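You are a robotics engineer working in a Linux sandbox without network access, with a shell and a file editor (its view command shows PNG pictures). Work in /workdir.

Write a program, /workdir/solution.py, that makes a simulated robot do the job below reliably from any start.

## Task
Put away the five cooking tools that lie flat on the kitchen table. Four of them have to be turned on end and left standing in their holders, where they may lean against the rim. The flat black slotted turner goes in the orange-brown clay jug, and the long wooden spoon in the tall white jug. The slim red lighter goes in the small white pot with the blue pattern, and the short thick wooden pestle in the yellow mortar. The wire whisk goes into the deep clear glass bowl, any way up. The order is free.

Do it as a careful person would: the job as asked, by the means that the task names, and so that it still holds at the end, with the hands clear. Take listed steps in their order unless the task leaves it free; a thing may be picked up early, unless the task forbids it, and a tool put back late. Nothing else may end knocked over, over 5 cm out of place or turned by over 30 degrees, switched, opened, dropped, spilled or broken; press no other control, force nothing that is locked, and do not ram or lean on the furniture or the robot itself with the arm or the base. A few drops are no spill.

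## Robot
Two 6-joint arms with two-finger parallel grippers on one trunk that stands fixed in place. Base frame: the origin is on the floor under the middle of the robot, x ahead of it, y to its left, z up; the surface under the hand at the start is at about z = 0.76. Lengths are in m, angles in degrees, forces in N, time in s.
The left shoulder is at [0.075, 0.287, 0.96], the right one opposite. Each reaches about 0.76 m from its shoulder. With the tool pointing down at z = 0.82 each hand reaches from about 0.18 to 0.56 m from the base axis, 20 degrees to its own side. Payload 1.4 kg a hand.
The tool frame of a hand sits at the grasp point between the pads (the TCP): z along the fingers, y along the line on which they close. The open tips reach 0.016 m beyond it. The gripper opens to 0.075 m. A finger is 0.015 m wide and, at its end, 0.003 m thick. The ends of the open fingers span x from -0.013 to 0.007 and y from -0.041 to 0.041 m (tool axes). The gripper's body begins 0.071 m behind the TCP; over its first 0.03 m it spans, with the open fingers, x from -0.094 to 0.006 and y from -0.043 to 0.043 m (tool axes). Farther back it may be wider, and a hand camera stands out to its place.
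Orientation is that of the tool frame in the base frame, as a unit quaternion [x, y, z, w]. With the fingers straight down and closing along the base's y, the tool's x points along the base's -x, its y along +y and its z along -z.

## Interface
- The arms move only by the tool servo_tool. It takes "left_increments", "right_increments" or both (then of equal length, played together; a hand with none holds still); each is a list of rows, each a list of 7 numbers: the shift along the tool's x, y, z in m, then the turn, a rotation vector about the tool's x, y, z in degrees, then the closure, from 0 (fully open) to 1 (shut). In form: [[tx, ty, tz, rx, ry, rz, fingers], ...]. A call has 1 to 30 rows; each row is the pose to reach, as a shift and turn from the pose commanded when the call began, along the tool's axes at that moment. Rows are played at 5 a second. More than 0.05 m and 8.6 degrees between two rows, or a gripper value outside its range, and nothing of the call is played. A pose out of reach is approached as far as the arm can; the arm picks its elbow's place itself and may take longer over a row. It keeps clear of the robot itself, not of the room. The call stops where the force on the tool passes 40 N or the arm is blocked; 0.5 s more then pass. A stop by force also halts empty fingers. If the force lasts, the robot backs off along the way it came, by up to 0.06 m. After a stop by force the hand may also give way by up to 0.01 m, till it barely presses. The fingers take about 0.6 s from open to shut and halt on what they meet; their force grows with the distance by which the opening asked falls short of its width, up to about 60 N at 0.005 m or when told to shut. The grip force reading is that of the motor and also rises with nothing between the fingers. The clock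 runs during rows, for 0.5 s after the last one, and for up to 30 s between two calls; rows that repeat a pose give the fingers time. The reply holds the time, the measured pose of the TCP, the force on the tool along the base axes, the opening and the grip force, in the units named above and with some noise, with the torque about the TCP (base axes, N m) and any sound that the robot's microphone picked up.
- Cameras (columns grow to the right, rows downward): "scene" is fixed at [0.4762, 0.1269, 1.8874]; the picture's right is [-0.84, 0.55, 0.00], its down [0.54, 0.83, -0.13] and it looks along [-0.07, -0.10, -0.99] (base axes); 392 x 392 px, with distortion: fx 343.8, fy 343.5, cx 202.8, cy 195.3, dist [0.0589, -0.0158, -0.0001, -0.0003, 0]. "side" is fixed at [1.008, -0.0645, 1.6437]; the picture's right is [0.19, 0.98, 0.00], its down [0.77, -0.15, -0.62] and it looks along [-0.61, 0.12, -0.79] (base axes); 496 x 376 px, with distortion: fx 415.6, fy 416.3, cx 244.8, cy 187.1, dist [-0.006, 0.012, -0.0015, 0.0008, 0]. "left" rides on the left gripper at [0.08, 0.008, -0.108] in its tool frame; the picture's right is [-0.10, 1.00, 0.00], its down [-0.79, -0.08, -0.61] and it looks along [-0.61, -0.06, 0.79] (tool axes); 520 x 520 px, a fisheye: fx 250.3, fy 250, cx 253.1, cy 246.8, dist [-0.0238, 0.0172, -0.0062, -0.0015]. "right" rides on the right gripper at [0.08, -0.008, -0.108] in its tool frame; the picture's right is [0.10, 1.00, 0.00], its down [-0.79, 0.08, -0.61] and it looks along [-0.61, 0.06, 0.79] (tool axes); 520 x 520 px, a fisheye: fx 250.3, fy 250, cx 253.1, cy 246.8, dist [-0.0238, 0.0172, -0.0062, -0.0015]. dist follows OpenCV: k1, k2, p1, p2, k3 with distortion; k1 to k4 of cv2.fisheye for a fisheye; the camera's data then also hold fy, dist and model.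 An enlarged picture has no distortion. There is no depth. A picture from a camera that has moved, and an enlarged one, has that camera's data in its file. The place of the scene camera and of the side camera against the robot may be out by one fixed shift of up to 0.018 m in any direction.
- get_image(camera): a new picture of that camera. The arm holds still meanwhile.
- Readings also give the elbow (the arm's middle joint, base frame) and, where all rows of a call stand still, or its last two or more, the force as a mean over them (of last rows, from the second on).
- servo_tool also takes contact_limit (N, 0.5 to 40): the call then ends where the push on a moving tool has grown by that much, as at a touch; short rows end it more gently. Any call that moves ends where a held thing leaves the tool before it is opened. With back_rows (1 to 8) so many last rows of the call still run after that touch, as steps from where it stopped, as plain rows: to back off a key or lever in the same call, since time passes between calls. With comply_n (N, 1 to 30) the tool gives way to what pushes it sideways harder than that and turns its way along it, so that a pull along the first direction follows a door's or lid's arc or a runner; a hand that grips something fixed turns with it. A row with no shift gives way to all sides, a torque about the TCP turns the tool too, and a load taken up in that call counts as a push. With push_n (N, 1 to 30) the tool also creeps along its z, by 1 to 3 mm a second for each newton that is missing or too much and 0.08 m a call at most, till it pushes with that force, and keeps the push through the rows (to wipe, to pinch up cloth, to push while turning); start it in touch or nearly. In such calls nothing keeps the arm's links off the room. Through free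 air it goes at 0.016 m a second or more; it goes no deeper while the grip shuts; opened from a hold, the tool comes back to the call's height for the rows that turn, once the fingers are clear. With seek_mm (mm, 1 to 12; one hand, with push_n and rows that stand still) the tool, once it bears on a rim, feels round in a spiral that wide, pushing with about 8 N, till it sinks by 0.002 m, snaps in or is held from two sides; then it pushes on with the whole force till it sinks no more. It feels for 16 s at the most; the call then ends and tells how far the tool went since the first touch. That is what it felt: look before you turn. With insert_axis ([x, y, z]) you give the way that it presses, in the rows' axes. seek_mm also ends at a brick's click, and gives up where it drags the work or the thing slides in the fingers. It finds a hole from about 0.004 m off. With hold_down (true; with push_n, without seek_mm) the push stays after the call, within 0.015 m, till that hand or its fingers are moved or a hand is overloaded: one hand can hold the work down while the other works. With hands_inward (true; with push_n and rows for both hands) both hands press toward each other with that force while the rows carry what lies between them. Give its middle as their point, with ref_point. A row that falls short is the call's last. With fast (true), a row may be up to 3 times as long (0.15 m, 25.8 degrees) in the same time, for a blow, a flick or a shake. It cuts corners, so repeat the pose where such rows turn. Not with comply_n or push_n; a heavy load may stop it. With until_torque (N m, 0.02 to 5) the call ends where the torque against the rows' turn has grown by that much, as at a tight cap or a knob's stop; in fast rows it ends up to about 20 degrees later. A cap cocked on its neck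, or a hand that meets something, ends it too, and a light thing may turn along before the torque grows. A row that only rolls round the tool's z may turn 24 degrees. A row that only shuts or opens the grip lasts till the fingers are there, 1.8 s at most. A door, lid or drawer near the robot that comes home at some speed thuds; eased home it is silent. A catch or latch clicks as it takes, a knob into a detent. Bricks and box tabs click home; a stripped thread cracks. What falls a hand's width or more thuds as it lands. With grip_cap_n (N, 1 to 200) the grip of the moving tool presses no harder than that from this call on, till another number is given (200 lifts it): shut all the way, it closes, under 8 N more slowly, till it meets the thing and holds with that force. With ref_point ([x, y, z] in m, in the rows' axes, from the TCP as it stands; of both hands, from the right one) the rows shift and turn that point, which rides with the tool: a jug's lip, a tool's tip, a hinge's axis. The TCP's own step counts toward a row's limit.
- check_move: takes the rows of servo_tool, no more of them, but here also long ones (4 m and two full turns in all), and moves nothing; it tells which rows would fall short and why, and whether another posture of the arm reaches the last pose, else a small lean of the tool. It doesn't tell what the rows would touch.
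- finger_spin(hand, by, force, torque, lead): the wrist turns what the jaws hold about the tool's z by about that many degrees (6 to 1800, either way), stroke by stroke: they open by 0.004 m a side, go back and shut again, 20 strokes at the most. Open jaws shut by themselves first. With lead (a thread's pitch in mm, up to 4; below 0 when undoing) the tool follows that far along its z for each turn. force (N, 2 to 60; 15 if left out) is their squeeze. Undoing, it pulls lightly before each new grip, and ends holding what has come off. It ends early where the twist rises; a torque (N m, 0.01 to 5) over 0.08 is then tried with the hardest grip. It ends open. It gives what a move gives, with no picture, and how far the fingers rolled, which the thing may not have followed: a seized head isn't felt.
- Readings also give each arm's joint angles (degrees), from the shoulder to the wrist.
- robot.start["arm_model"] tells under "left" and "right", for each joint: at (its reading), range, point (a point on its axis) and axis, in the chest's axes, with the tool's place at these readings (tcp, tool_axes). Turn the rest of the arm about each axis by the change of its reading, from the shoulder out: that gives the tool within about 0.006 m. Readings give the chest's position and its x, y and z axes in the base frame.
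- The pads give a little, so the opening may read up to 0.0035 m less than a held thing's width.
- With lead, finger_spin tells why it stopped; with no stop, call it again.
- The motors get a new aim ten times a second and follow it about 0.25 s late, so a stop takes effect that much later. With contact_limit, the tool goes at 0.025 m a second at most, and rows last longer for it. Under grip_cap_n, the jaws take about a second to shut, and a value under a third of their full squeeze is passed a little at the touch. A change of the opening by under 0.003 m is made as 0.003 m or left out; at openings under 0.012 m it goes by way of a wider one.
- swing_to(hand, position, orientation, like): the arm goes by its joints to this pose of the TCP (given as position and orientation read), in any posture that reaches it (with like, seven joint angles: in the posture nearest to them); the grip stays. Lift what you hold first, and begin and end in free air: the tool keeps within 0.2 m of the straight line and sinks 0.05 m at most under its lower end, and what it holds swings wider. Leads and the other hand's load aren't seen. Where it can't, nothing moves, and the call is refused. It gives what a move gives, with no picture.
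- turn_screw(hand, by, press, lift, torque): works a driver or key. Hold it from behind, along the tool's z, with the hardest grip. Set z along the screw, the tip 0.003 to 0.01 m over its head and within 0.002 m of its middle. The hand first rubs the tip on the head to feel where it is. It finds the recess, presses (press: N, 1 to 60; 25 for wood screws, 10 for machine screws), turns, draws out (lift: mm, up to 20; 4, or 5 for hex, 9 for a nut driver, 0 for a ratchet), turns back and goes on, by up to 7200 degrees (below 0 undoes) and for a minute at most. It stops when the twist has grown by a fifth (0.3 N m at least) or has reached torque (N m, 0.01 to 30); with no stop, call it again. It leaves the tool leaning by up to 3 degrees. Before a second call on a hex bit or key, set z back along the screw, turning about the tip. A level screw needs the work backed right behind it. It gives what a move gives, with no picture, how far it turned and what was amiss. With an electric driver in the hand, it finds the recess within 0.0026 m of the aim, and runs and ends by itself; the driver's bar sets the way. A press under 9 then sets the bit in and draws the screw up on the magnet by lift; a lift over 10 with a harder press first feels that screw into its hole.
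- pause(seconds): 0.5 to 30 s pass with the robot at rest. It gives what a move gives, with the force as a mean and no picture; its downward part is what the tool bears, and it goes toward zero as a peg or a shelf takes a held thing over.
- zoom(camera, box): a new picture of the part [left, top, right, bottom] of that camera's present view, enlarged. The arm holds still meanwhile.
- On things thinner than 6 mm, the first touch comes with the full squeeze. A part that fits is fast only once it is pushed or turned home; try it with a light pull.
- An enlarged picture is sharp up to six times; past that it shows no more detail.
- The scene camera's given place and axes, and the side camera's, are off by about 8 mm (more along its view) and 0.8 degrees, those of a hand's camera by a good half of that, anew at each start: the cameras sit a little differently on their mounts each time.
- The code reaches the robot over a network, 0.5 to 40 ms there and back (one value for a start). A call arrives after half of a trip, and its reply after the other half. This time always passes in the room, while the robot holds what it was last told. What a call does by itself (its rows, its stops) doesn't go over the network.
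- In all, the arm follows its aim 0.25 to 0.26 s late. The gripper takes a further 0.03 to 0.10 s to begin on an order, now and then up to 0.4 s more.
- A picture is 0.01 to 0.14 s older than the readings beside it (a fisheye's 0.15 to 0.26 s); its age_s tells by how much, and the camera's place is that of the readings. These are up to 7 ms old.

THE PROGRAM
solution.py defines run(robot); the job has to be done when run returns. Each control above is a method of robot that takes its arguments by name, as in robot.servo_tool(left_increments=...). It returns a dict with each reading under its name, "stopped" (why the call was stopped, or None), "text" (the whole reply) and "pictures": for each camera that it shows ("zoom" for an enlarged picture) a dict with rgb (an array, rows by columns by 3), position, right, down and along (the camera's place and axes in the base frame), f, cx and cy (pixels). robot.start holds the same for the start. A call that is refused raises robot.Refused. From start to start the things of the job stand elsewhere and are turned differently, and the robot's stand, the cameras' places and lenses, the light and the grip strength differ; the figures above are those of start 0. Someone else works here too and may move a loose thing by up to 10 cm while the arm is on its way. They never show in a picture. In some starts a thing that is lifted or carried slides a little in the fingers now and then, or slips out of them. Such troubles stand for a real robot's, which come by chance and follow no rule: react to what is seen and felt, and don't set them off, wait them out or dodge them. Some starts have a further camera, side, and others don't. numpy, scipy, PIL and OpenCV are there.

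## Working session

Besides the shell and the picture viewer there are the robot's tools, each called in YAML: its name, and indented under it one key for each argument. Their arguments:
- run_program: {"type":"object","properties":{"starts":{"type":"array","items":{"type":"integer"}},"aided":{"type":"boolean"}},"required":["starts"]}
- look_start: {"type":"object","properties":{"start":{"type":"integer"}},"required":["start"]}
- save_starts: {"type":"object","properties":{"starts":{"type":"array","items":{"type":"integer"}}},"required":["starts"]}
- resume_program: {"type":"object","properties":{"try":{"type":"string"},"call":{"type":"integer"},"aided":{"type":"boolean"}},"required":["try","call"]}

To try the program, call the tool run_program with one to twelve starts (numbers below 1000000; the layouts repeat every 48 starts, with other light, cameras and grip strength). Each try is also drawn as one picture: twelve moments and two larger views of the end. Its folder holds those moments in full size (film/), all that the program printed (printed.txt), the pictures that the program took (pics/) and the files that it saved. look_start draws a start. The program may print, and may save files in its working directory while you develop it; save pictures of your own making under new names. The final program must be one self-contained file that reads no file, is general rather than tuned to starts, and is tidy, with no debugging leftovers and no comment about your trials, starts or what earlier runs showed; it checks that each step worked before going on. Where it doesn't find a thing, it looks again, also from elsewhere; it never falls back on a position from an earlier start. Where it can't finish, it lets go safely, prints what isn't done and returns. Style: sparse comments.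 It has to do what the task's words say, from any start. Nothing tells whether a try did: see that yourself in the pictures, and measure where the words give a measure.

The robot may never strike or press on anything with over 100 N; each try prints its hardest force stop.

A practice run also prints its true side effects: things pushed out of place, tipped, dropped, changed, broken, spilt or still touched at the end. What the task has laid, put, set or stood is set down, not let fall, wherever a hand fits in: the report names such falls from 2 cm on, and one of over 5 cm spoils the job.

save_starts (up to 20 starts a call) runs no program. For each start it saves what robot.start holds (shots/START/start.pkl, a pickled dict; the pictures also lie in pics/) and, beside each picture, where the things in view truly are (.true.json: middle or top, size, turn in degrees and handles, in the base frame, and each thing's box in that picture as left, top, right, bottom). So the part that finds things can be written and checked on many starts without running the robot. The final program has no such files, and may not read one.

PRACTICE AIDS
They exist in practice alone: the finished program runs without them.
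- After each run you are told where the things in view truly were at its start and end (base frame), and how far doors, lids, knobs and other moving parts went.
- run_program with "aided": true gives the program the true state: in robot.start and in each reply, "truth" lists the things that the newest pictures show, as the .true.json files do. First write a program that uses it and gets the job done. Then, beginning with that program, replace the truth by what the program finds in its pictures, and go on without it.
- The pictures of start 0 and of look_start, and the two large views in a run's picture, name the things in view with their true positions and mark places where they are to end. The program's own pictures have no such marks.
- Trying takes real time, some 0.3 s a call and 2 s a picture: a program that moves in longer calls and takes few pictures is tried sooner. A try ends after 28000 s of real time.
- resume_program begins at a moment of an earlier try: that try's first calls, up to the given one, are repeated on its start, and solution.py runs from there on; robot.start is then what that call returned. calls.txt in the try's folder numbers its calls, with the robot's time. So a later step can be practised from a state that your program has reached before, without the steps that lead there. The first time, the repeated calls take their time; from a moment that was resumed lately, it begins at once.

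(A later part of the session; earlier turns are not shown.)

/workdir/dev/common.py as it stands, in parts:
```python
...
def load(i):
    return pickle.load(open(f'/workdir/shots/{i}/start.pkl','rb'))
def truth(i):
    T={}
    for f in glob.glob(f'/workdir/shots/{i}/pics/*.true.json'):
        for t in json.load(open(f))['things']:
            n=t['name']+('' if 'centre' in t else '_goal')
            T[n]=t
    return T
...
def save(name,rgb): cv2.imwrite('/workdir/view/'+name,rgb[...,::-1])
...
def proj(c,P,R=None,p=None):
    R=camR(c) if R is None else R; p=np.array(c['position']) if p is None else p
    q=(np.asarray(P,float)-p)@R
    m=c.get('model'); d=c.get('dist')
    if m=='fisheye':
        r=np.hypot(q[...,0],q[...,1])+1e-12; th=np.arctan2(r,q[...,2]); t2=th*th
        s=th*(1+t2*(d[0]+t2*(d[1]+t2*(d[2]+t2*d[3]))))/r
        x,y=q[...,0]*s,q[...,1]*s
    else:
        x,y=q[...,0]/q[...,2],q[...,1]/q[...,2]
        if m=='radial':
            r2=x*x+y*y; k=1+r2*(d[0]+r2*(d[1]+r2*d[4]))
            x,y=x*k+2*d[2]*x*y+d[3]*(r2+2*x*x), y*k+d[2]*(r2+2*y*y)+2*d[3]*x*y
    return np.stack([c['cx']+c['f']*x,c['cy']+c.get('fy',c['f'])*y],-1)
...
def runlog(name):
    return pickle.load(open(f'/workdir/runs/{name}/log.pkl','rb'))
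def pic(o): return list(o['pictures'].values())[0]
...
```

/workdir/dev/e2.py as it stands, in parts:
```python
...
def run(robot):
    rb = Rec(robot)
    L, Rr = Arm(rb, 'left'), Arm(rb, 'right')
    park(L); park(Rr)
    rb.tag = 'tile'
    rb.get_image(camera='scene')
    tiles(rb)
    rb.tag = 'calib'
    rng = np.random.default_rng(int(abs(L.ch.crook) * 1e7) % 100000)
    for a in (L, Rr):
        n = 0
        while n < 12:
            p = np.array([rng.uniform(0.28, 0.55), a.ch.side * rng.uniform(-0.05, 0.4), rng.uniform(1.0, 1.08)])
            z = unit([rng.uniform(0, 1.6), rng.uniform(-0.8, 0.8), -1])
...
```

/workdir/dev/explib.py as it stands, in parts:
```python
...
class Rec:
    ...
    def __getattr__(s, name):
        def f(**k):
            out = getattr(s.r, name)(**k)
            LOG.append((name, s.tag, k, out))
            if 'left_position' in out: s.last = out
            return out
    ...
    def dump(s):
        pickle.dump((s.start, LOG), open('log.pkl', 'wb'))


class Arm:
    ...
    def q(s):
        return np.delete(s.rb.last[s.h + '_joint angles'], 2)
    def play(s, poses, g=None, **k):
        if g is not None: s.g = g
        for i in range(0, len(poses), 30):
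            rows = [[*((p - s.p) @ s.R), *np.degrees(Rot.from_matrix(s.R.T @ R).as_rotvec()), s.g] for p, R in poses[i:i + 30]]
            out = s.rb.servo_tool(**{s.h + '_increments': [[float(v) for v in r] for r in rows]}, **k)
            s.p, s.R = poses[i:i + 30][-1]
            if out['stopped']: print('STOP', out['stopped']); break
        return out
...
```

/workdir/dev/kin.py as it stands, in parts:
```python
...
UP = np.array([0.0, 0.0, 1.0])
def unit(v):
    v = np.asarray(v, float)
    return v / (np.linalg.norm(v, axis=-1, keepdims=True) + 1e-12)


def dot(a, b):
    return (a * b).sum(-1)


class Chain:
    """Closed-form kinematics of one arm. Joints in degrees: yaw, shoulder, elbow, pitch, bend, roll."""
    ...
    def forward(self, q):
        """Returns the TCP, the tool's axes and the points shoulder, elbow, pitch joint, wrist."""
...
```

View /workdir/view/g.png

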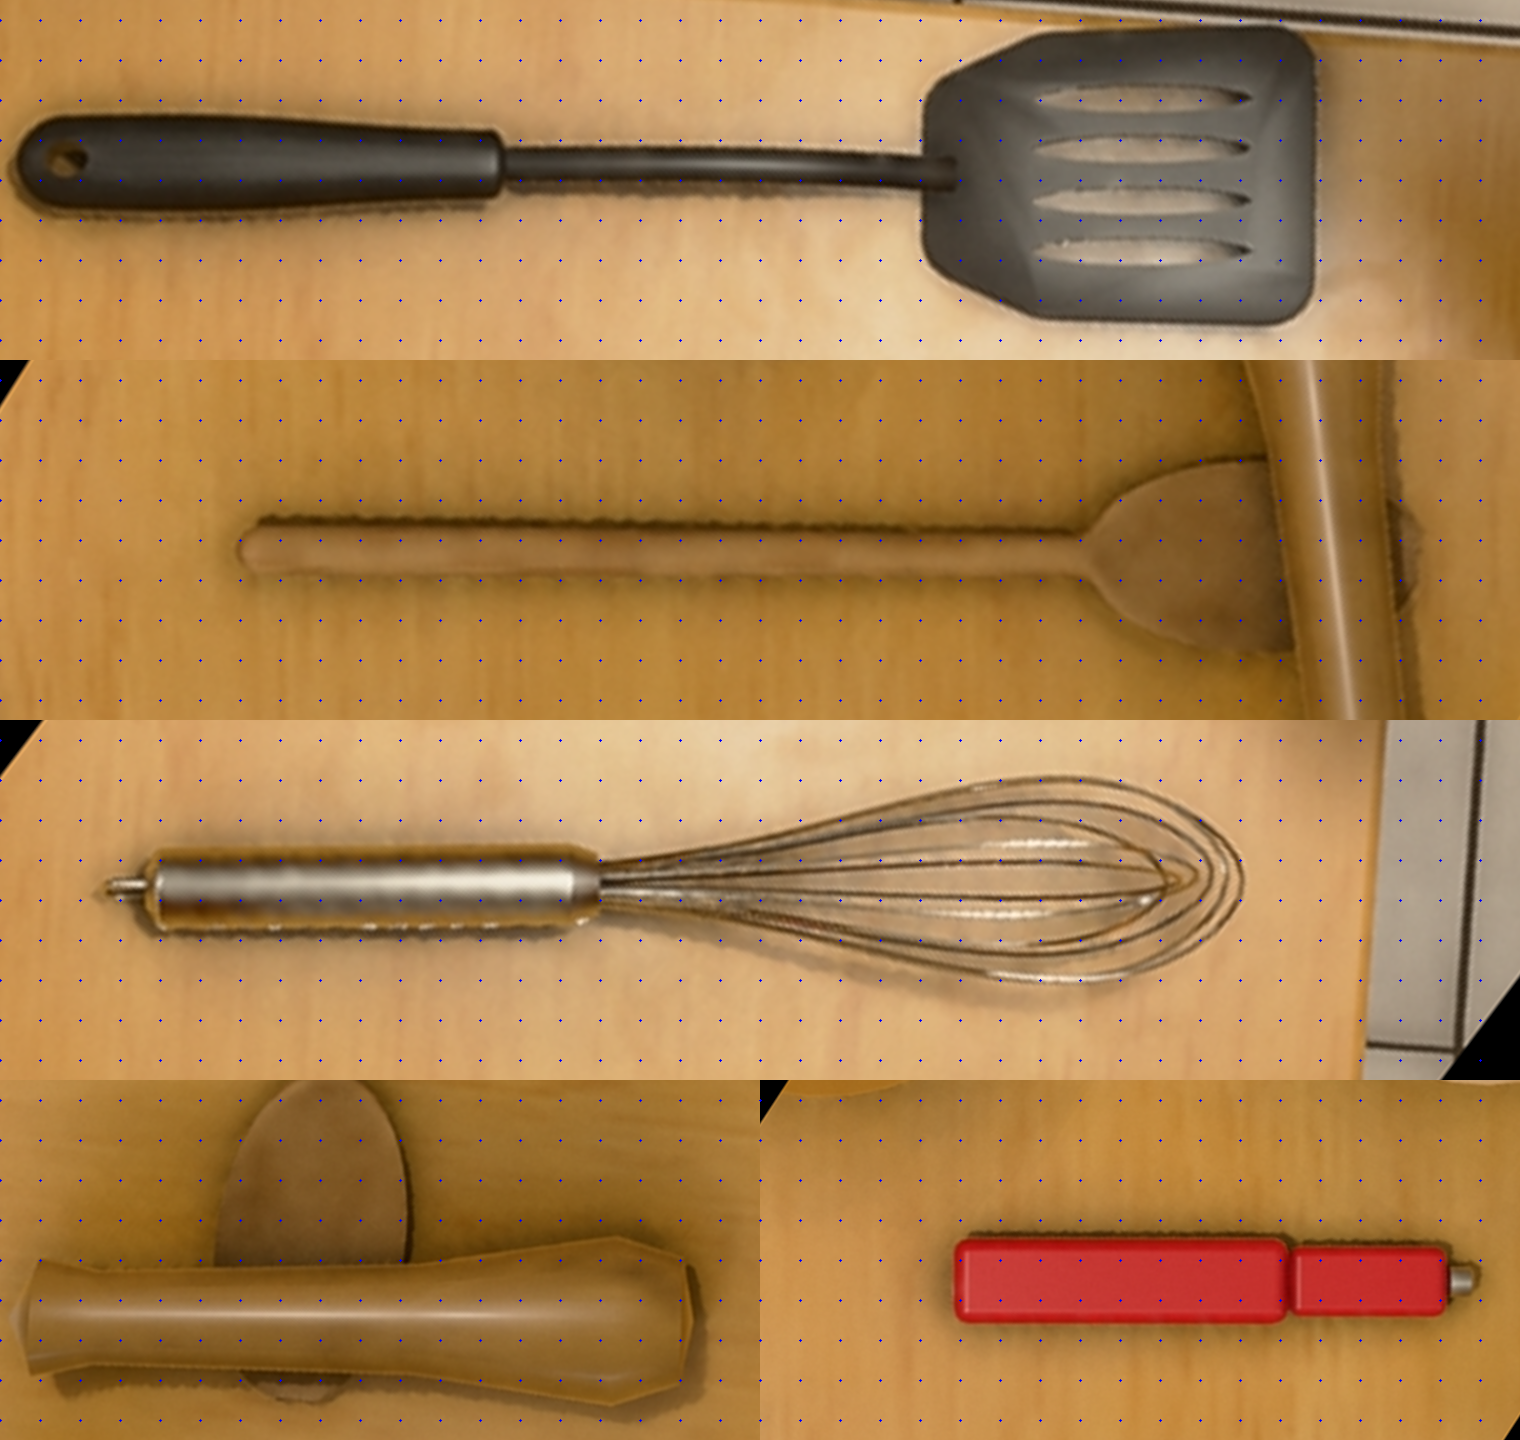

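```bash
cd /workdir/dev; cat > models.py <<'E'


TABLE = 0.76

# Stations along each tool in mm: place, half width, half thickness, height of the middle when it lies.
TOOLS = {
    "pestle": [(0, 0, 0, 18), (1, 13, 13, 18), (3, 14, 14, 18), (20, 19.5, 19.5, 19), (40, 17.5, 17.5, 19),
               (70, 13.5, 13.5, 19), (110, 12, 12, 19), (150, 11.5, 11.5, 19), (164, 14, 14, 19),
               (168, 9, 9, 19), (170, 0, 0, 19)],
    "lighter": [(0, 0, 0, 6), (0.2, 9, 5, 6), (2, 11, 6, 6), (82, 11, 6, 6), (86, 8.8, 5, 6), (123, 8.8, 5, 6),
                (124, 4, 4, 6), (131, 4, 4, 6), (132, 0, 0, 6)],
    "whisk": [(0, 0, 0, 11), (1, 2, 2, 11), (10, 2, 2, 11), (12, 10.5, 10.5, 11), (120, 10.5, 10.5, 18),
              (127, 5, 5, 19), (150, 8, 8, 21), (182, 15, 15, 23), (212, 23, 23, 25), (242, 27, 27, 27),
              (265, 23, 23, 28), (280, 14, 14, 29), (289, 0, 0, 30)],
    "spoon": [(0, 0, 0, 7), (2, 4.5, 4.5, 7), (6, 6.3, 6.3, 7), (212, 5.2, 5.2, 9), (220, 12, 5, 9),
              (230, 18.5, 5, 9), (245, 23, 5, 9), (258, 24, 5, 9), (275, 21.5, 4, 9), (290, 13, 3, 9),
              (299, 0, 0, 9)],
    "turner": [(0, 0, 0, 8), (4, 8.5, 6, 8), (12, 11.7, 7.5, 8), (45, 12, 7.5, 9), (80, 10.5, 7, 10),
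               (121, 8, 6, 11), (123, 4.2, 4, 11), (170, 4.2, 4, 14), (227, 4.2, 4, 8), (228, 20, 2, 6),
               (233, 24, 2, 6), (257, 36, 2, 4), (316, 38, 2, 3), (324, 33, 2, 3), (327, 25, 2, 3),
               (327.2, 0, 0, 3)],
}
# Outer wall of each holder in mm: height, radius.
HOLDERS = {
    "mortar": [(0, 45), (50, 52), (88, 66)],
    "pot": [(0, 34), (10, 37), (95, 38)],
    "bowl": [(0, 40), (30, 72), (72, 92)],
    "white jug": [(0, 36), (30, 46), (50, 47), (90, 40), (125, 33), (151, 38)],
    "clay jug": [(0, 44), (20, 54), (55, 58), (100, 54), (135, 51), (166, 56)],
}
TOOLS = {name: np.array(rows) / 1000 for name, rows in TOOLS.items()}
HOLDERS = {name: np.array(rows) / 1000 for name, rows in HOLDERS.items()}
E
cat > vis.py <<'E'


def turn(vector):
    return Rot.from_rotvec(vector).as_matrix()


def sample(image, uv):
    flat = uv.reshape(-1, 2).astype(np.float32)
    grid = np.resize(flat, (-(-len(flat) // 1024) * 1024, 2)).reshape(-1, 1024, 2)
    values = cv2.remap(image, grid, None, cv2.INTER_LINEAR)
    return values.reshape(-1, *image.shape[2:])[:len(flat)].reshape(uv.shape[:-1] + image.shape[2:])


def edge_field(log, sigma, floor):
    """Edge strength (0 to 1) times the cosine and sine of twice the edge normal's angle."""
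    soft = cv2.GaussianBlur(log, (0, 0), sigma)
    gx, gy = cv2.Sobel(soft, cv2.CV_32F, 1, 0) / 8, cv2.Sobel(soft, cv2.CV_32F, 0, 1) / 8
    xx, yy, xy = (gx * gx).mean(2), (gy * gy).mean(2), (gx * gy).mean(2)
    size = np.sqrt(xx + yy) + 1e-6
    near = cv2.dilate(size, np.ones((5, 5), np.uint8))
    return np.stack([xx - yy, 2 * xy], -1) / (size * (near + floor))[..., None]


class View:
    def __init__(self, picture):
        self.rgb = picture["rgb"]
        self.p = np.array(picture["position"], float)
        self.R = Rot.from_matrix(np.array([picture["right"], picture["down"], picture["along"]]).T).as_matrix()
        self.f = np.array([picture["f"], picture.get("fy", picture["f"])])
        self.c = np.array([picture["cx"], picture["cy"]])
        self.model = picture.get("model")
        self.dist = picture.get("dist")
        self.size = np.array(self.rgb.shape[1::-1])
        self.log = np.log(self.rgb.astype(np.float32) + 25)
        self.valid = np.zeros(self.rgb.shape[:2], np.float32)
        self.valid[2:-2, 2:-2] = 1
        if self.model == "fisheye":
            v, u = np.indices(self.valid.shape)
            self.valid[np.hypot(u - self.c[0], v - self.c[1]) > 1.04 * self.f[0]] = 0

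    def pixels(self, q):
        r = np.hypot(q[..., 0], q[..., 1]) + 1e-9
        if self.model == "fisheye":
            t = np.minimum(np.arctan2(r, q[..., 2]), 1.5)
            scale = t * np.polyval(np.r_[self.dist[::-1], 1], t * t) / r
        else:
            t = r / np.maximum(q[..., 2], 1e-3)
            scale = t / r
            if self.model == "radial":
                scale = scale * np.polyval([self.dist[1], self.dist[0], 1], np.minimum(t * t, 1.5))
        return self.c + self.f * q[..., :2] * scale[..., None]

    def project(self, points):
        return self.pixels((points - self.p) @ self.R)

    def normals(self, points, tangents):
        uv = self.project(points)
        t = unit(self.project(points + 1e-4 * tangents) - uv)
        return uv, np.stack([-t[..., 1], t[..., 0]], -1)

    def edges(self, uv, normal, reach):
        """Distance along each normal to the likeliest edge, and a weight for it."""
        if not hasattr(self, "soft"):
            self.soft = cv2.GaussianBlur(self.log, (0, 0), 0.7)
        steps = np.arange(-np.ceil(reach) - 1, np.ceil(reach) + 1.1, 0.5)
        line = uv[:, None] + steps[:, None] * normal[:, None]
        along = normal[:, None, ::-1] * [1, -1]
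        colour = sum(sample(self.soft, line + k * along) for k in (-1.5, 0, 1.5)) / 3
        size = np.sqrt((np.gradient(colour, 0.5, axis=1) ** 2).mean(2)) * (sample(self.valid, line) > 0.99)
        left, mid, right = size[:, :-2], size[:, 1:-1], size[:, 2:]
        peak = (mid >= left) & (mid > right) & (np.minimum(left, right) > 0)
        merit = peak * mid / (mid + 0.03) * np.exp(-(steps[1:-1] / reach) ** 2)
        i, k = np.arange(len(uv)), merit.argmax(1)
        bow = np.minimum(left[i, k] + right[i, k] - 2 * mid[i, k], -1e-9)
        return steps[1:-1][k] + 0.25 * np.clip((left[i, k] - right[i, k]) / bow, -2, 2), merit[i, k] ** 2


def stations(name, step):
    rows = TOOLS[name]
    arc = np.r_[0, np.cumsum(np.hypot(*np.diff(rows[:, :2], axis=0).T))]
    at = np.linspace(0, arc[-1], int(arc[-1] / step) + 1)
    return np.stack([np.interp(at, arc, column) for column in rows.T], -1)


def tool_outline(name, p, R, eye, step=0.004):
    """Points and tangents of a tool's outline seen from eye. Its frame: x along it, z up as it lies."""
    s, a, b, h = stations(name, step).T
    middle = np.stack([s, 0 * s, h], -1)
    n = np.cross([1, 0, 0], (eye - p) @ R - middle)
    half = np.stack([0 * s, a, b], -1) + 1e-6
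    side = half * unit(half * n)
    points = np.stack([middle + side, middle - side])
    tangents = unit(np.diff(points, axis=1))
    return ((points[:, 1:] + points[:, :-1]) / 2).reshape(-1, 3) @ R.T + p, tangents.reshape(-1, 3) @ R.T


def ring(centre, radius, count):
    angle = np.arange(count) * 2 * np.pi / count
    out = np.stack([np.cos(angle), np.sin(angle), 0 * angle], -1)
    return centre + radius * out, np.cross(UP, out)


def hidden(points, eye, name, foot):
    """Which points a holder hides from eye."""
    wall = HOLDERS[name]
    z = np.linspace(0, wall[-1, 0], 16)
    t = (foot[2] + z - points[:, 2:]) / (eye[2] - points[:, 2:] + 1e-9)
    xy = points[:, None, :2] + t[..., None] * (eye - points)[:, None, :2]
    inside = np.linalg.norm(xy - foot[:2], axis=-1) < np.interp(z, *wall.T) - 0.0015
    return (inside & (t > 0) & (t < 1)).any(1)


def holder_outline(name, foot, eye, step=0.005):
    wall = HOLDERS[name]
    top, radius = wall[-1]
    points, tangents = ring(foot + top * UP, radius, int(6.28 * radius / step))
    z = np.arange(step, top, step)
    r = np.interp(z, *wall.T)
    slope = np.gradient(r, z)
    way = eye - foot
    c = (r + slope * (way[2] - z)) / np.hypot(*way[:2])
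    z, r, slope, c = (v[np.abs(c) < 0.8] for v in (z, r, slope, c))
    for sign in (1, -1):
        angle = np.arctan2(way[1], way[0]) + sign * np.arccos(c)
        out = np.stack([np.cos(angle), np.sin(angle), 0 * angle], -1)
        side = foot + r[:, None] * out + z[:, None] * UP
        keep = ~hidden(side, eye, name, foot)
        points = np.r_[points, side[keep]]
        tangents = np.r_[tangents, unit(UP + slope[:, None] * out)[keep]]
    return points, tangents
E
cat > dv.py <<'E'
from common import *
for f in ['kin','models','vis']: exec(open(f'/workdir/dev/{f}.py').read())
np.set_printoptions(precision=1,suppress=True,linewidth=200)
def true_world(i):
    T=truth(i%48)
    if i%48+48<60: T={**truth(i%48+48),**T}
    W={}
    for n,k in [('clay jug','clay jug_goal'),('white jug','milk jug_goal'),('pot','lighter pot_goal'),('mortar','mortar_goal')]:
        if k in T: W[n]=np.r_[T[k]['top'][:2],TABLE]
    W['bowl']=np.r_[T['glass bowl']['centre'][:2],TABLE]
    for n,k,add in [('turner','turner',0),('spoon','wooden spoon',0),('whisk','whisk',0),('pestle','pestle',-90),('lighter','lighter',-90)]:
        t=T[k]; R=turn([0,0,np.radians(t['yaw']+add)])
        W[n]=(np.r_[t['centre'][:2],TABLE+(0.004 if n=='pestle' and t['centre'][2]>0.78 else 0)]-R[:,0]*TOOLS[n][-1,0]/2,R)
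    return W
def outlines(W,eye):
    O={}
    for n,w in W.items():
        P,T=holder_outline(n,w,eye) if n in HOLDERS else tool_outline(n,*w,eye)
        keep=np.ones(len(P),bool)
        for m in HOLDERS:
            if m!=n and m in W and m!='bowl': keep&=~hidden(P,eye,m,W[m])
        O[n]=P[keep],T[keep]
    return O
def draw(v,P,im=None,k=2,col=(0,255,0)):
    if im is None: im=cv2.resize(v.rgb,None,fx=k,fy=k,interpolation=cv2.INTER_CUBIC)
    for u in v.project(P): 
        if np.abs(u).max()<5000: cv2.circle(im,tuple(int(x) for x in np.round((u+0.5)*k-0.5)),1,col,-1)
    return im
def register(v,pivot,P,T,sp=0.008,sr=0.08,span=9):
    A=cv2.GaussianBlur(edge_field(v.log,1.0,0.02)*v.valid[...,None],(0,0),1.5)
    p0,R0=v.p.copy(),v.R.copy()
    def setp(x):
        D=turn(x[:3]); v.p=pivot+D@(p0-pivot)+x[3:]; v.R=D@R0
    def jac(x):
        setp(x); uv,n=v.normals(P,T); J=[]
        for e in np.eye(6)*1e-4:
            setp(x+e); J.append((v.project(P)-uv)/1e-4)
        setp(x); return uv,n,np.stack(J,-1)
    uv,n,J=jac(np.zeros(6))
    g=np.radians(np.arange(-span,span+.01,span/10)); G=np.stack(np.meshgrid(g,g,g),-1).reshape(-1,3); G=G[np.linalg.norm(G,axis=1)<=np.radians(span)]
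    U=uv+np.einsum('nij,kj->kni',J[:,:,:3],G)
    sc=(sample(A,U)*np.stack([n[:,0]**2-n[:,1]**2,2*n[:,0]*n[:,1]],-1)).sum((1,2))
    x=np.r_[G[sc.argmax()],0,0,0]
    Pr=np.diag([1/sr**2]*3+[1/sp**2]*3)
    for reach in [6,5,4,3,3,2,2,2,1.5,1.5]:
        uv,n,J=jac(x); d,w=v.edges(uv,n,reach); Jn=np.einsum('ni,nij->nj',n,J)
        w=w/(1+(2*d/reach)**2)*0.3
        x=x+np.linalg.solve(Jn.T@(w[:,None]*Jn)+Pr,Jn.T@(w*d)-Pr@x)
    setp(x)
    return x,(w/0.3).sum(),np.sqrt((w*d*d).sum()/w.sum())
E
cat > t1.py <<'E'
from dv import *
ims=[]
st,LOG=runlog('005_start0'); W=true_world(0)
for n,t,k,o in [l for l in LOG if l[0]=='get_image' and l[1]=='calib'][3:21:3]:
    v=View(pic(o)); O=outlines(W,v.p); P=np.vstack([a for a,b in O.values()]); T=np.vstack([b for a,b in O.values()])
    h=k['camera']
    last=[l[3] for l in LOG[:[id(l[3]) for l in LOG].index(id(o))] if l[0]=='servo_tool'][-1]
    im=draw(v,P[::3],col=(255,0,255),k=1.25)
    x,s,e=register(v,np.array(last[h+'_position']),P,T)
    print(h,np.degrees(x[:3]),x[3:]*1000,round(s),round(e,2))
    ims.append(draw(v,P[::2],im,k=1.25))
save('g.png',grid(ims,3))
E
python3 t1.py
```

```text
left [ 2.3  1.2 -0.5] [  4.1   4.5 -10.5] 302 0.45
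left [0.1 3.5 0.2] [ 2.5 -1.7 -4.5] 219 0.46
left [-0.5  3.   0.9] [ 0.9 -7.   0.8] 325 0.43
right [ 1.1 -2.2 -1.2] [-9.   4.2  4.4] 326 0.48
right [ 1.1 -2.9 -1.6] [-2.4 -5.7  4.6] 381 0.4
right [-0.9 -1.  -1.2] [-1.9 -7.3  4.7] 275 0.44
```

View /workdir/view/g.png

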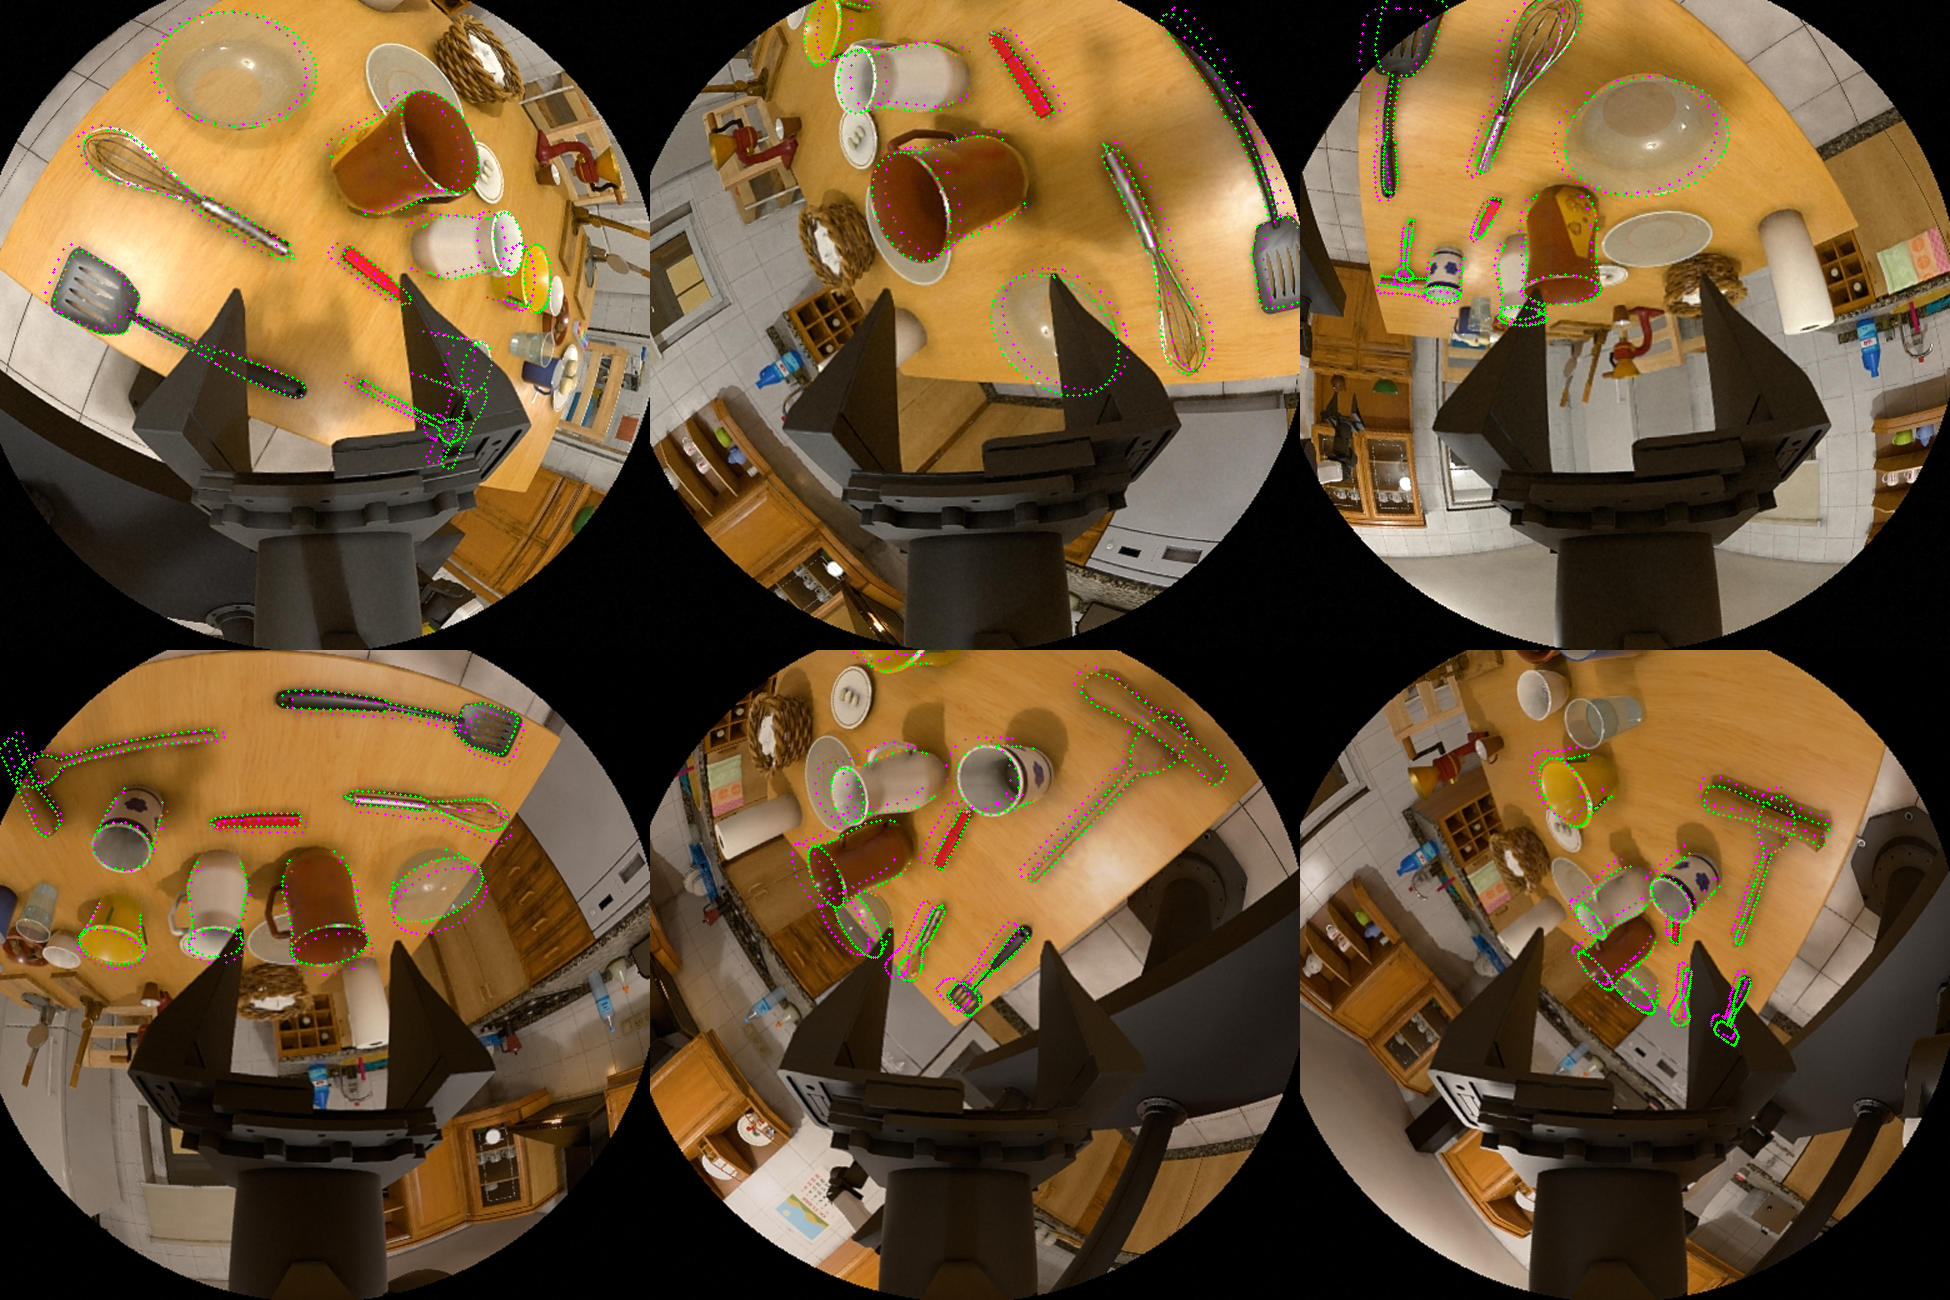

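```bash
cd /workdir/dev; cat > t2.py <<'E'
from dv import *
D={}
for i in [0,3,4,5]:
    st,LOG=runlog(f'005_start{i}'); W=true_world(i)
    if 'white jug' not in W: print('no wj',i)
    last=None;prev=None
    for n,t,k,o in LOG:
        if n=='servo_tool': prev,last=last,o
        if n=='get_image' and t=='calib':
            v=View(pic(o)); O=outlines(W,v.p); P=np.vstack([a for a,b in O.values()]); T=np.vstack([b for a,b in O.values()])
            h=k['camera']; p0,R0=v.p.copy(),v.R.copy()
            x,s,e=register(v,np.array(last[h+'_position']),P,T,sp=0.015)
            D.setdefault((i,h),[]).append(dict(q=np.delete(last[h+'_joint angles'],2),p0=p0,R0=R0,p=v.p,R=v.R,s=s,x=x,tp=np.array(last[h+'_position']),tR=Rot.from_quat(last[h+'_orientation']).as_matrix()))
pickle.dump(D,open('cal.pkl','wb'))
E
python3 t2.py; cat > t3.py <<'E'
from dv import *
D=pickle.load(open('cal.pkl','rb'))
st=load(0)
for (i,h),L in D.items():
    ch=Chain(st['arm_model'][h],np.array(st['chest position']))
    L=[d for d in L if d['s']>150]
    q=np.array([d['q'] for d in L]); 
    tp,tR,_=ch.forward(q)
    mp=np.einsum('nij,ni->nj',tR,np.array([d['p0'] for d in L])-tp).mean(0); mR=Rot.from_matrix(tR.transpose(0,2,1)@np.array([d['R0'] for d in L])).mean().as_matrix()
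    P=np.array([d['p'] for d in L]); R=np.array([d['R'] for d in L])
    def res(x,raw=False):
        p,r,_=ch.forward(q+x[:6])
        cp=p+r@(mp+x[6:9]/1000); cR=r@turn(np.radians(x[9:12]))@mR
        a=(cp-P)*1000; b=np.degrees(Rot.from_matrix(cR@R.transpose(0,2,1)).as_rotvec())
        if raw: return a,b
        return np.r_[a.ravel()/2,b.ravel()/0.3,x[:6]/5,x[6:9]/4,x[9:12]/0.4]
    r=least_squares(res,np.zeros(12),loss='soft_l1')
    a,b=res(r.x,True); a0,b0=res(0*r.x,True)
    print(i,h,len(L),'dq',r.x[:6],'mount',r.x[6:9],r.x[9:],'| before',np.sqrt((a0**2).mean(0)),np.sqrt((b0**2).mean(0)),'after',np.sqrt((a**2).mean(0)),np.sqrt((b**2).mean(0)))
E
python3 t3.py
```

```text
0 left 12 dq [ 0.2  1.2 -1.8  3.5  0.4  0.2] mount [-1.  -1.5  4.4] [-0.3  0.2  0. ] | before [3.7 4.2 3.8] [1.8 2.5 0.5] after [3.4 1.9 3.6] [0.5 0.6 0.5]
0 right 12 dq [ 1.  -1.3  2.2 -3.3  1.4  1.7] mount [ 4.2 -1.  -7.8] [0.2 0.2 0. ] | before [8.6 5.  4. ] [1.3 2.3 1.1] after [2.6 2.8 4.5] [0.2 0.6 0.2]
3 left 12 dq [-1.3  1.4 -3.8  5.7 -3.1  0. ] mount [ 0.8 -1.7  8.8] [0.3 0.8 0. ] | before [8.1 4.8 5.1] [1.6 4.2 0.8] after [4.6 4.  5.4] [0.7 0.8 0.3]
3 right 12 dq [-0.2  1.5 -3.4  6.1  0.1  0.6] mount [-2.2  1.4 12. ] [ 0.1 -0.3 -0. ] | before [7.6 4.7 5.7] [2.4 3.5 0.9] after [5.  1.7 5.8] [0.7 0.9 0.4]
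4 left 11 dq [-0.8 -1.4  2.9 -3.7 -3.  -2.4] mount [-4.3  0.8  0.1] [-0.  -0.9 -0. ] | before [6.1 7.5 5.3] [1.8 2.8 2.7] after [6.  1.6 4.4] [0.2 0.6 0.3]
4 right 12 dq [-0.1  0.  -0.5  1.6  0.1  0. ] mount [-3.6  0.   2. ] [-0.6  0.5  0. ] | before [2.2 4.7 3.4] [1.3 1.  0.6] after [2.1 4.1 3.6] [0.6 0.7 0.4]
5 left 12 dq [-0.3 -0.3 -0.2  0.8 -0.1 -2.3] mount [-1.3 -1.7  0.9] [-0.1 -0.1  0. ] | before [4.5 3.3 5. ] [1.7 1.2 1.3] after [3.5 3.8 4.7] [0.4 0.8 0.2]
5 right 12 dq [ 0.7  1.3 -2.2  3.6  2.5 -3.2] mount [-2.8  3.2  6.4] [-0.   0.1 -0.1] | before [5.5 5.8 5.9] [4.8 1.6 1.9] after [3.3 3.7 5. ] [0.3 0.6 0.1]
```

```bash
cd /workdir/dev; cat > t4.py <<'E'
from dv import *
import sys
def H4(p,R):
    M=np.eye(4); M[:3,:3]=R; M[:3,3]=p; return M
def step4(x): return H4(x[3:],turn(x[:3]))
def twist(M1,M0):
    D=M1@np.linalg.inv(M0); return np.r_[Rot.from_matrix(D[:3,:3]).as_rotvec(),D[:3,3]]
def gripmask(v,h):
    poly=np.array([[108,345],[192,218],[203,218],[206,368],[310,368],[312,218],[324,218],[428,330],[400,400],[340,430],[340,520],[180,520],[180,430],[130,400]])+(v.c-[253,247])
    if h=='right': poly=poly-[6,0]
    cv2.fillPoly(v.valid,[poly.astype(np.int32)],0)
def run(i,shot=(0.004,0.002),grav=0.0,back=0.0,verbose=False):
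    st,LOG=runlog(f'005_start{i}'); W=true_world(i); D=pickle.load(open('cal.pkl','rb'))
    ch={h:Chain(st['arm_model'][h],np.array(st['chest position'])) for h in('left','right')}
    views=[];X={};S={};qs={'left':[],'right':[]}
    for h in ch:
        X['q'+h]=np.zeros(6);S['q'+h]=np.full(6,4.);X['m'+h]=np.zeros(6);S['m'+h]=np.r_[[0.006]*3,[0.004]*3]
        X['g'+h]=np.zeros(5);S['g'+h]=np.full(5,grav+1e-6);X['b'+h]=np.zeros(6);S['b'+h]=np.full(6,back+1e-6)
    cnt={'left':0,'right':0}
    for n,t,k,o in LOG:
        if n=='servo_tool':
            last=o
            for h in ch: qs[h].append(np.delete(o[h+'_joint angles'],2))
        if n=='get_image' and t=='calib':
            v=View(pic(o)); h=v.h=k['camera']; v.q=qs[h][-1]; v.dir=np.sign(qs[h][-1]-qs[h][-3]); gripmask(v,h)
            v.mount=np.linalg.inv(H4(*ch[h].forward(v.q)[:2]))@H4(v.p,v.R)
            d=D[(i,h)][cnt[h]]; cnt[h]+=1
            if d['s']<150: continue
            v.k='s%d'%len(views); X[v.k]=np.zeros(6); S[v.k]=np.r_[[shot[0]]*3,[shot[1]]*3]; v.init=H4(d['p'],d['R'])
            p,R,pts=ch[h].forward(v.q); out=unit((pts[3]-pts[0])*[1,1,0]); com=pts[3]+R[:,2]*0.06
            r=lambda a,b:(a-b)@out
            bend=np.cross(R[:,2],unit(np.cross(np.cross(UP,out),R[:,2])))
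            ax5=unit(np.cross(np.cross(UP,out),R[:,2]))
            v.tau=np.array([(r(pts[1],pts[0])*1.2+r(pts[2],pts[0])*1.2+r(com,pts[0]))/1.2,(r(pts[2],pts[1])*1.2+r(com,pts[1]))/0.7,r(com,pts[2])/0.13,np.cross(R[:,2],-UP)@ax5, R[2,1]])
            views.append(v)
    def cam(v):
        q=v.q+X['q'+v.h]+np.r_[0,X['g'+v.h]*v.tau]+X['b'+v.h]*v.dir
        return H4(*ch[v.h].forward(q)[:2])@step4(X[v.k])@v.mount@step4(X['m'+v.h])
    keys=list(X); off=np.cumsum([0]+[len(X[k]) for k in keys]); sl={k:slice(a,b) for k,a,b in zip(keys,off,off[1:])}
    for it,reach in enumerate([0,0,0,3,2.5,2,2,1.5,1.5]):
        sg=np.concatenate([S[k] for k in keys]); H=np.diag(1/sg**2); g=-np.concatenate([X[k] for k in keys])/sg**2
        tot=0; recs=[]
        for v in views:
            M=cam(v); v.p,v.R=M[:3,3],M[:3,:3]; A=np.zeros((6,off[-1]))
            for k in ['q'+v.h,'m'+v.h,'g'+v.h,'b'+v.h,v.k]:
                for j in range(len(X[k])):
                    X[k][j]+=1e-5; A[:,sl[k].start+j]=-twist(cam(v),M)/1e-5; X[k][j]-=1e-5
            for n,(P,T) in outlines(W,v.p).items():
                if len(P)<5: continue
                uv,nn=v.normals(P,T); Jp=np.stack([dot(v.project(P+e*1e-5)-uv,nn)/1e-5 for e in np.eye(3)],-1)
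                row=np.c_[np.cross(P,Jp),Jp]
                if reach==0:
                    d=dot(v.pixels((P-v.init[:3,3])@v.init[:3,:3])-uv,nn); w=sample(v.valid,uv)*0.3
                else:
                    d,w=v.edges(uv,nn,reach); w=w/(1+(2*d/reach)**2); tot+=w.sum(); recs.append((n,P,T,Jp,d,w,v.p)); w=w*0.3
                RA=row@A; H+=RA.T@(w[:,None]*RA); g+=RA.T@(w*d)
        dx=np.linalg.solve(H,g)
        for k in keys: X[k]+=dx[sl[k]]
    sh=np.array([X[v.k] for v in views])
    print(i,'support',round(tot),'shot rms',np.degrees(np.sqrt((sh[:,:3]**2).mean(0))).round(2),1000*np.sqrt((sh[:,3:]**2).mean(0)))
    for h in ch: print('   ',h,X['q'+h],'mount',np.degrees(X['m'+h][:3]),X['m'+h][3:]*1000,'g',X['g'+h],'b',X['b'+h])
    return recs,W,X
if __name__=='__main__':
    R=[]
    for i in [0,3,4,5]:
        recs,W,X=run(i,grav=1.0,back=0.3); R.append((recs,W))
    for n in HOLDERS:
        Z=[];E=[];Wt=[];rows=[];ds=[];ws=[]
        for recs,W in R:
            for m,P,T,Jp,d,w,eye in recs:
                if m!=n: continue
                out=unit((P-W[n])*[1,1,0]); rim=np.abs(P[:,2]-TABLE-HOLDERS[n][-1,0])<1e-5
                Z+=list(P[~rim,2]-TABLE); E+=list((d/dot(Jp,out))[~rim]); Wt+=list(w[~rim])
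                rows+=list(np.c_[dot(Jp,out),Jp[:,2]][rim]); ds+=list(d[rim]); ws+=list(w[rim])
        Z,E,Wt,rows,ds,ws=map(np.array,(Z,E,Wt,rows,ds,ws))
        print(n,'rim dr,dz',1000*np.linalg.lstsq(rows*ws[:,None]**.5,ds*ws**.5)[0],[(int(z*1000),round(1000*float(np.interp(z,*HOLDERS[n].T)+np.median(E[(abs(Z-z)<0.006)&(Wt>0.1)])),1)) for z in np.arange(0.005,HOLDERS[n][-1,0],0.015) if ((abs(Z-z)<0.006)&(Wt>0.1)).sum()>10])
E
python3 t4.py
```

```text
0 support 6370 shot rms [0.1 0.1 0.2] [1.3 1.  1.4]
    left [-0.4  2.5 -2.7  4.  -0.3 -0.2] mount [0.4 0.5 0.4] [-3.1 -2.1  3.8] g [-1.1  0.1 -0.5  0.3 -0.2] b [ 0.  -0.   0.1 -0.1  0.2  0. ]
    right [ 0.9 -1.9  1.7 -2.6  1.4  1.6] mount [ 0.  -0.1 -0.1] [-0.9 -0.6 -7.6] g [ 1.1  0.2 -0.1  0.2 -0.3] b [ 0.1 -0.   0.   0.1  0.2  0. ]
3 support 5823 shot rms [0.1 0.1 0.2] [1.7 1.2 1.4]
    left [-1.3  1.8 -3.2  4.5 -2.8  0. ] mount [ 0.4 -0.3 -0.2] [-1.7 -5.7  4.6] g [-0.5 -0.   0.8 -0.5  0.1] b [-0.2 -0.2 -0.1 -0.  -0.2  0. ]
    right [-0.6  1.7 -3.1  5.8 -0.1  0.7] mount [-0.3 -0.2 -0.1] [ 0.9 -4.3 10.2] g [ 0.2 -0.2 -0.1  0.   0.6] b [-0.1 -0.2 -0.2 -0.2 -0.1 -0.1]
4 support 5929 shot rms [0.1 0.1 0.2] [1.1 1.3 1.1]
    left [-0.8 -2.   2.9 -3.  -3.  -2.5] mount [-0.9 -0.1 -0.1] [1.5 2.3 4.3] g [ 0.7 -0.2 -0.4 -0.4  0.1] b [-0.2  0.1 -0.  -0.1 -0.1 -0. ]
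    right [-0.5  0.9 -0.8  1.7 -0.5  0.1] mount [0.4 0.3 0.2] [1.6 1.6 2.5] g [-0.4 -0.4 -0.2 -0.1  0.5] b [-0.1  0.2  0.1 -0.1  0.3 -0. ]
5 support 6497 shot rms [0.1 0.1 0.1] [1.3 1.6 1.9]
    left [ 0.1 -0.6 -0.   0.5  0.1 -2.1] mount [0.  0.1 0.1] [-0.6 -0.3  0.5] g [ 0.8  0.1 -0.3  0.1  0.6] b [-0.1 -0.1  0.1  0.  -0.   0.2]
    right [ 0.7  2.1 -2.5  3.   2.  -3.1] mount [ 0.4 -0.1 -0.2] [ 3.3 -0.2  4. ] g [-0.3 -0.   0.3 -0.7  0.7] b [-0.3 -0.2 -0.1 -0.2 -0.   0.1]
mortar rim dr,dz [ 0.1 -0.3] [(5, 45.5), (20, 47.7), (34, 49.9), (49, 52.1), (65, 57.7), (80, 63.2)]
pot rim dr,dz [ 0.1 -0. ] [(5, 35.2), (20, 37.1), (34, 37.1), (49, 37.7), (65, 38.1), (80, 37.8)]
bowl rim dr,dz [ 0.1 -0.2] [(5, 45.4), (20, 62.1), (34, 74.4), (49, 81.1), (65, 88.8)]
white jug rim dr,dz [0.3 0.1] [(5, 38.5), (20, 43.5), (34, 46.6), (49, 47.9), (65, 45.4), (80, 42.8), (95, 39.9), (110, 36.7), (125, 33.4), (140, 36.0)]
clay jug rim dr,dz [0.1 0.1] [(5, 45.8), (20, 53.6), (34, 55.4), (49, 57.2), (65, 56.8), (80, 55.2), (95, 53.7), (110, 52.6), (125, 51.7), (140, 52.0), (155, 54.2)]
```

```bash
cd /workdir/dev; cat > t5.py <<'E'
from t4 import *
ims=[];XS={}
for i in [0,3,4,5]:
    recs,W,X=run(i); XS[i]=X
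    st,LOG=runlog(f'005_start{i}')
    for h in ('left','right'):
        ch=Chain(st['arm_model'][h],np.array(st['chest position']))
        rg=[]
        for n,t,k,o in LOG:
            if n=='servo_tool': last=o
            if n=='get_image' and k['camera']==h: v=View(pic(o)); q=np.delete(last[h+'_joint angles'],2); rg.append(v.rgb)
        M=np.linalg.inv(H4(*ch.forward(q)[:2]))@H4(v.p,v.R)@step4(X['m'+h]); v.p,v.R=M[:3,3],M[:3,:3]
        Z,Y=np.meshgrid(np.arange(0.03,-0.07,-0.0004),np.arange(-0.09,0.09,0.0004),indexing='ij')
        im=sample(np.mean(rg,0).astype(np.float32),v.project(np.stack([0*Z+0.005,Y,Z],-1)))
        im=(255*(im/255)**0.6).astype(np.uint8)
        for y in range(0,im.shape[0],25):
            for x in range(0,im.shape[1],25): cv2.circle(im,(x,y),1,(0,0,255),-1)
        for y in(-0.0375,0.0375): cv2.circle(im,(int((y+0.09)/0.0004),int(0.014/0.0004)),2,(255,0,0),-1)
        ims.append(im)
pickle.dump(XS,open('X.pkl','wb'))
save('g.png',grid(ims,4))
E
python3 t5.py | cut -c1-100
```

```text
0 support 6348 shot rms [0.1 0.2 0.2] [2.2 1.2 1.7]
    left [-0.5  1.6 -2.6  4.  -0.3 -0.2] mount [0.2 0.4 0.3] [-2.7 -3.1  5.3] g [-0.  0.  0.  0. -0.
    right [ 0.7 -1.   1.5 -2.5  1.1  1.5] mount [ 0.2 -0.2 -0.1] [-0.6  0.2 -7.9] g [ 0. -0. -0. -0.
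3 support 5777 shot rms [0.1 0.1 0.2] [2.  1.6 1.7]
    left [-1.2  1.5 -2.5  4.1 -2.8  0.2] mount [ 0.4 -0.4 -0.3] [-0.6 -4.6  2.9] g [-0.  0.  0. -0. 
    right [-0.6  1.9 -3.2  5.5 -0.2  0.4] mount [-0.3 -0.2 -0.2] [ 1.2 -4.7 10.2] g [-0.  0.  0. -0.
4 support 5892 shot rms [0.1 0.2 0.2] [1.8 1.6 1.2]
    left [-0.5 -1.1  2.1 -3.  -2.6 -2.4] mount [-0.9 -0.2 -0.1] [2.2 2.7 4. ] g [ 0. -0. -0. -0.  0.
    right [-0.7  0.6 -1.4  2.1 -0.7 -0.1] mount [0.5 0.4 0.2] [ 1.4 -0.3  3.4] g [ 0.  0.  0. -0.  0
5 support 6421 shot rms [0.1 0.1 0.2] [2. 2. 2.]
    left [-0.1 -0.1 -0.3  0.6 -0.1 -2.1] mount [0.1 0.2 0.2] [-1.7  0.3  1.1] g [ 0. -0. -0.  0.  0.
    right [ 0.6  1.4 -2.6  3.6  2.1 -3.3] mount [ 0.4  0.1 -0. ] [ 3.6 -2.4  6.2] g [-0.  0.  0. -0.
```

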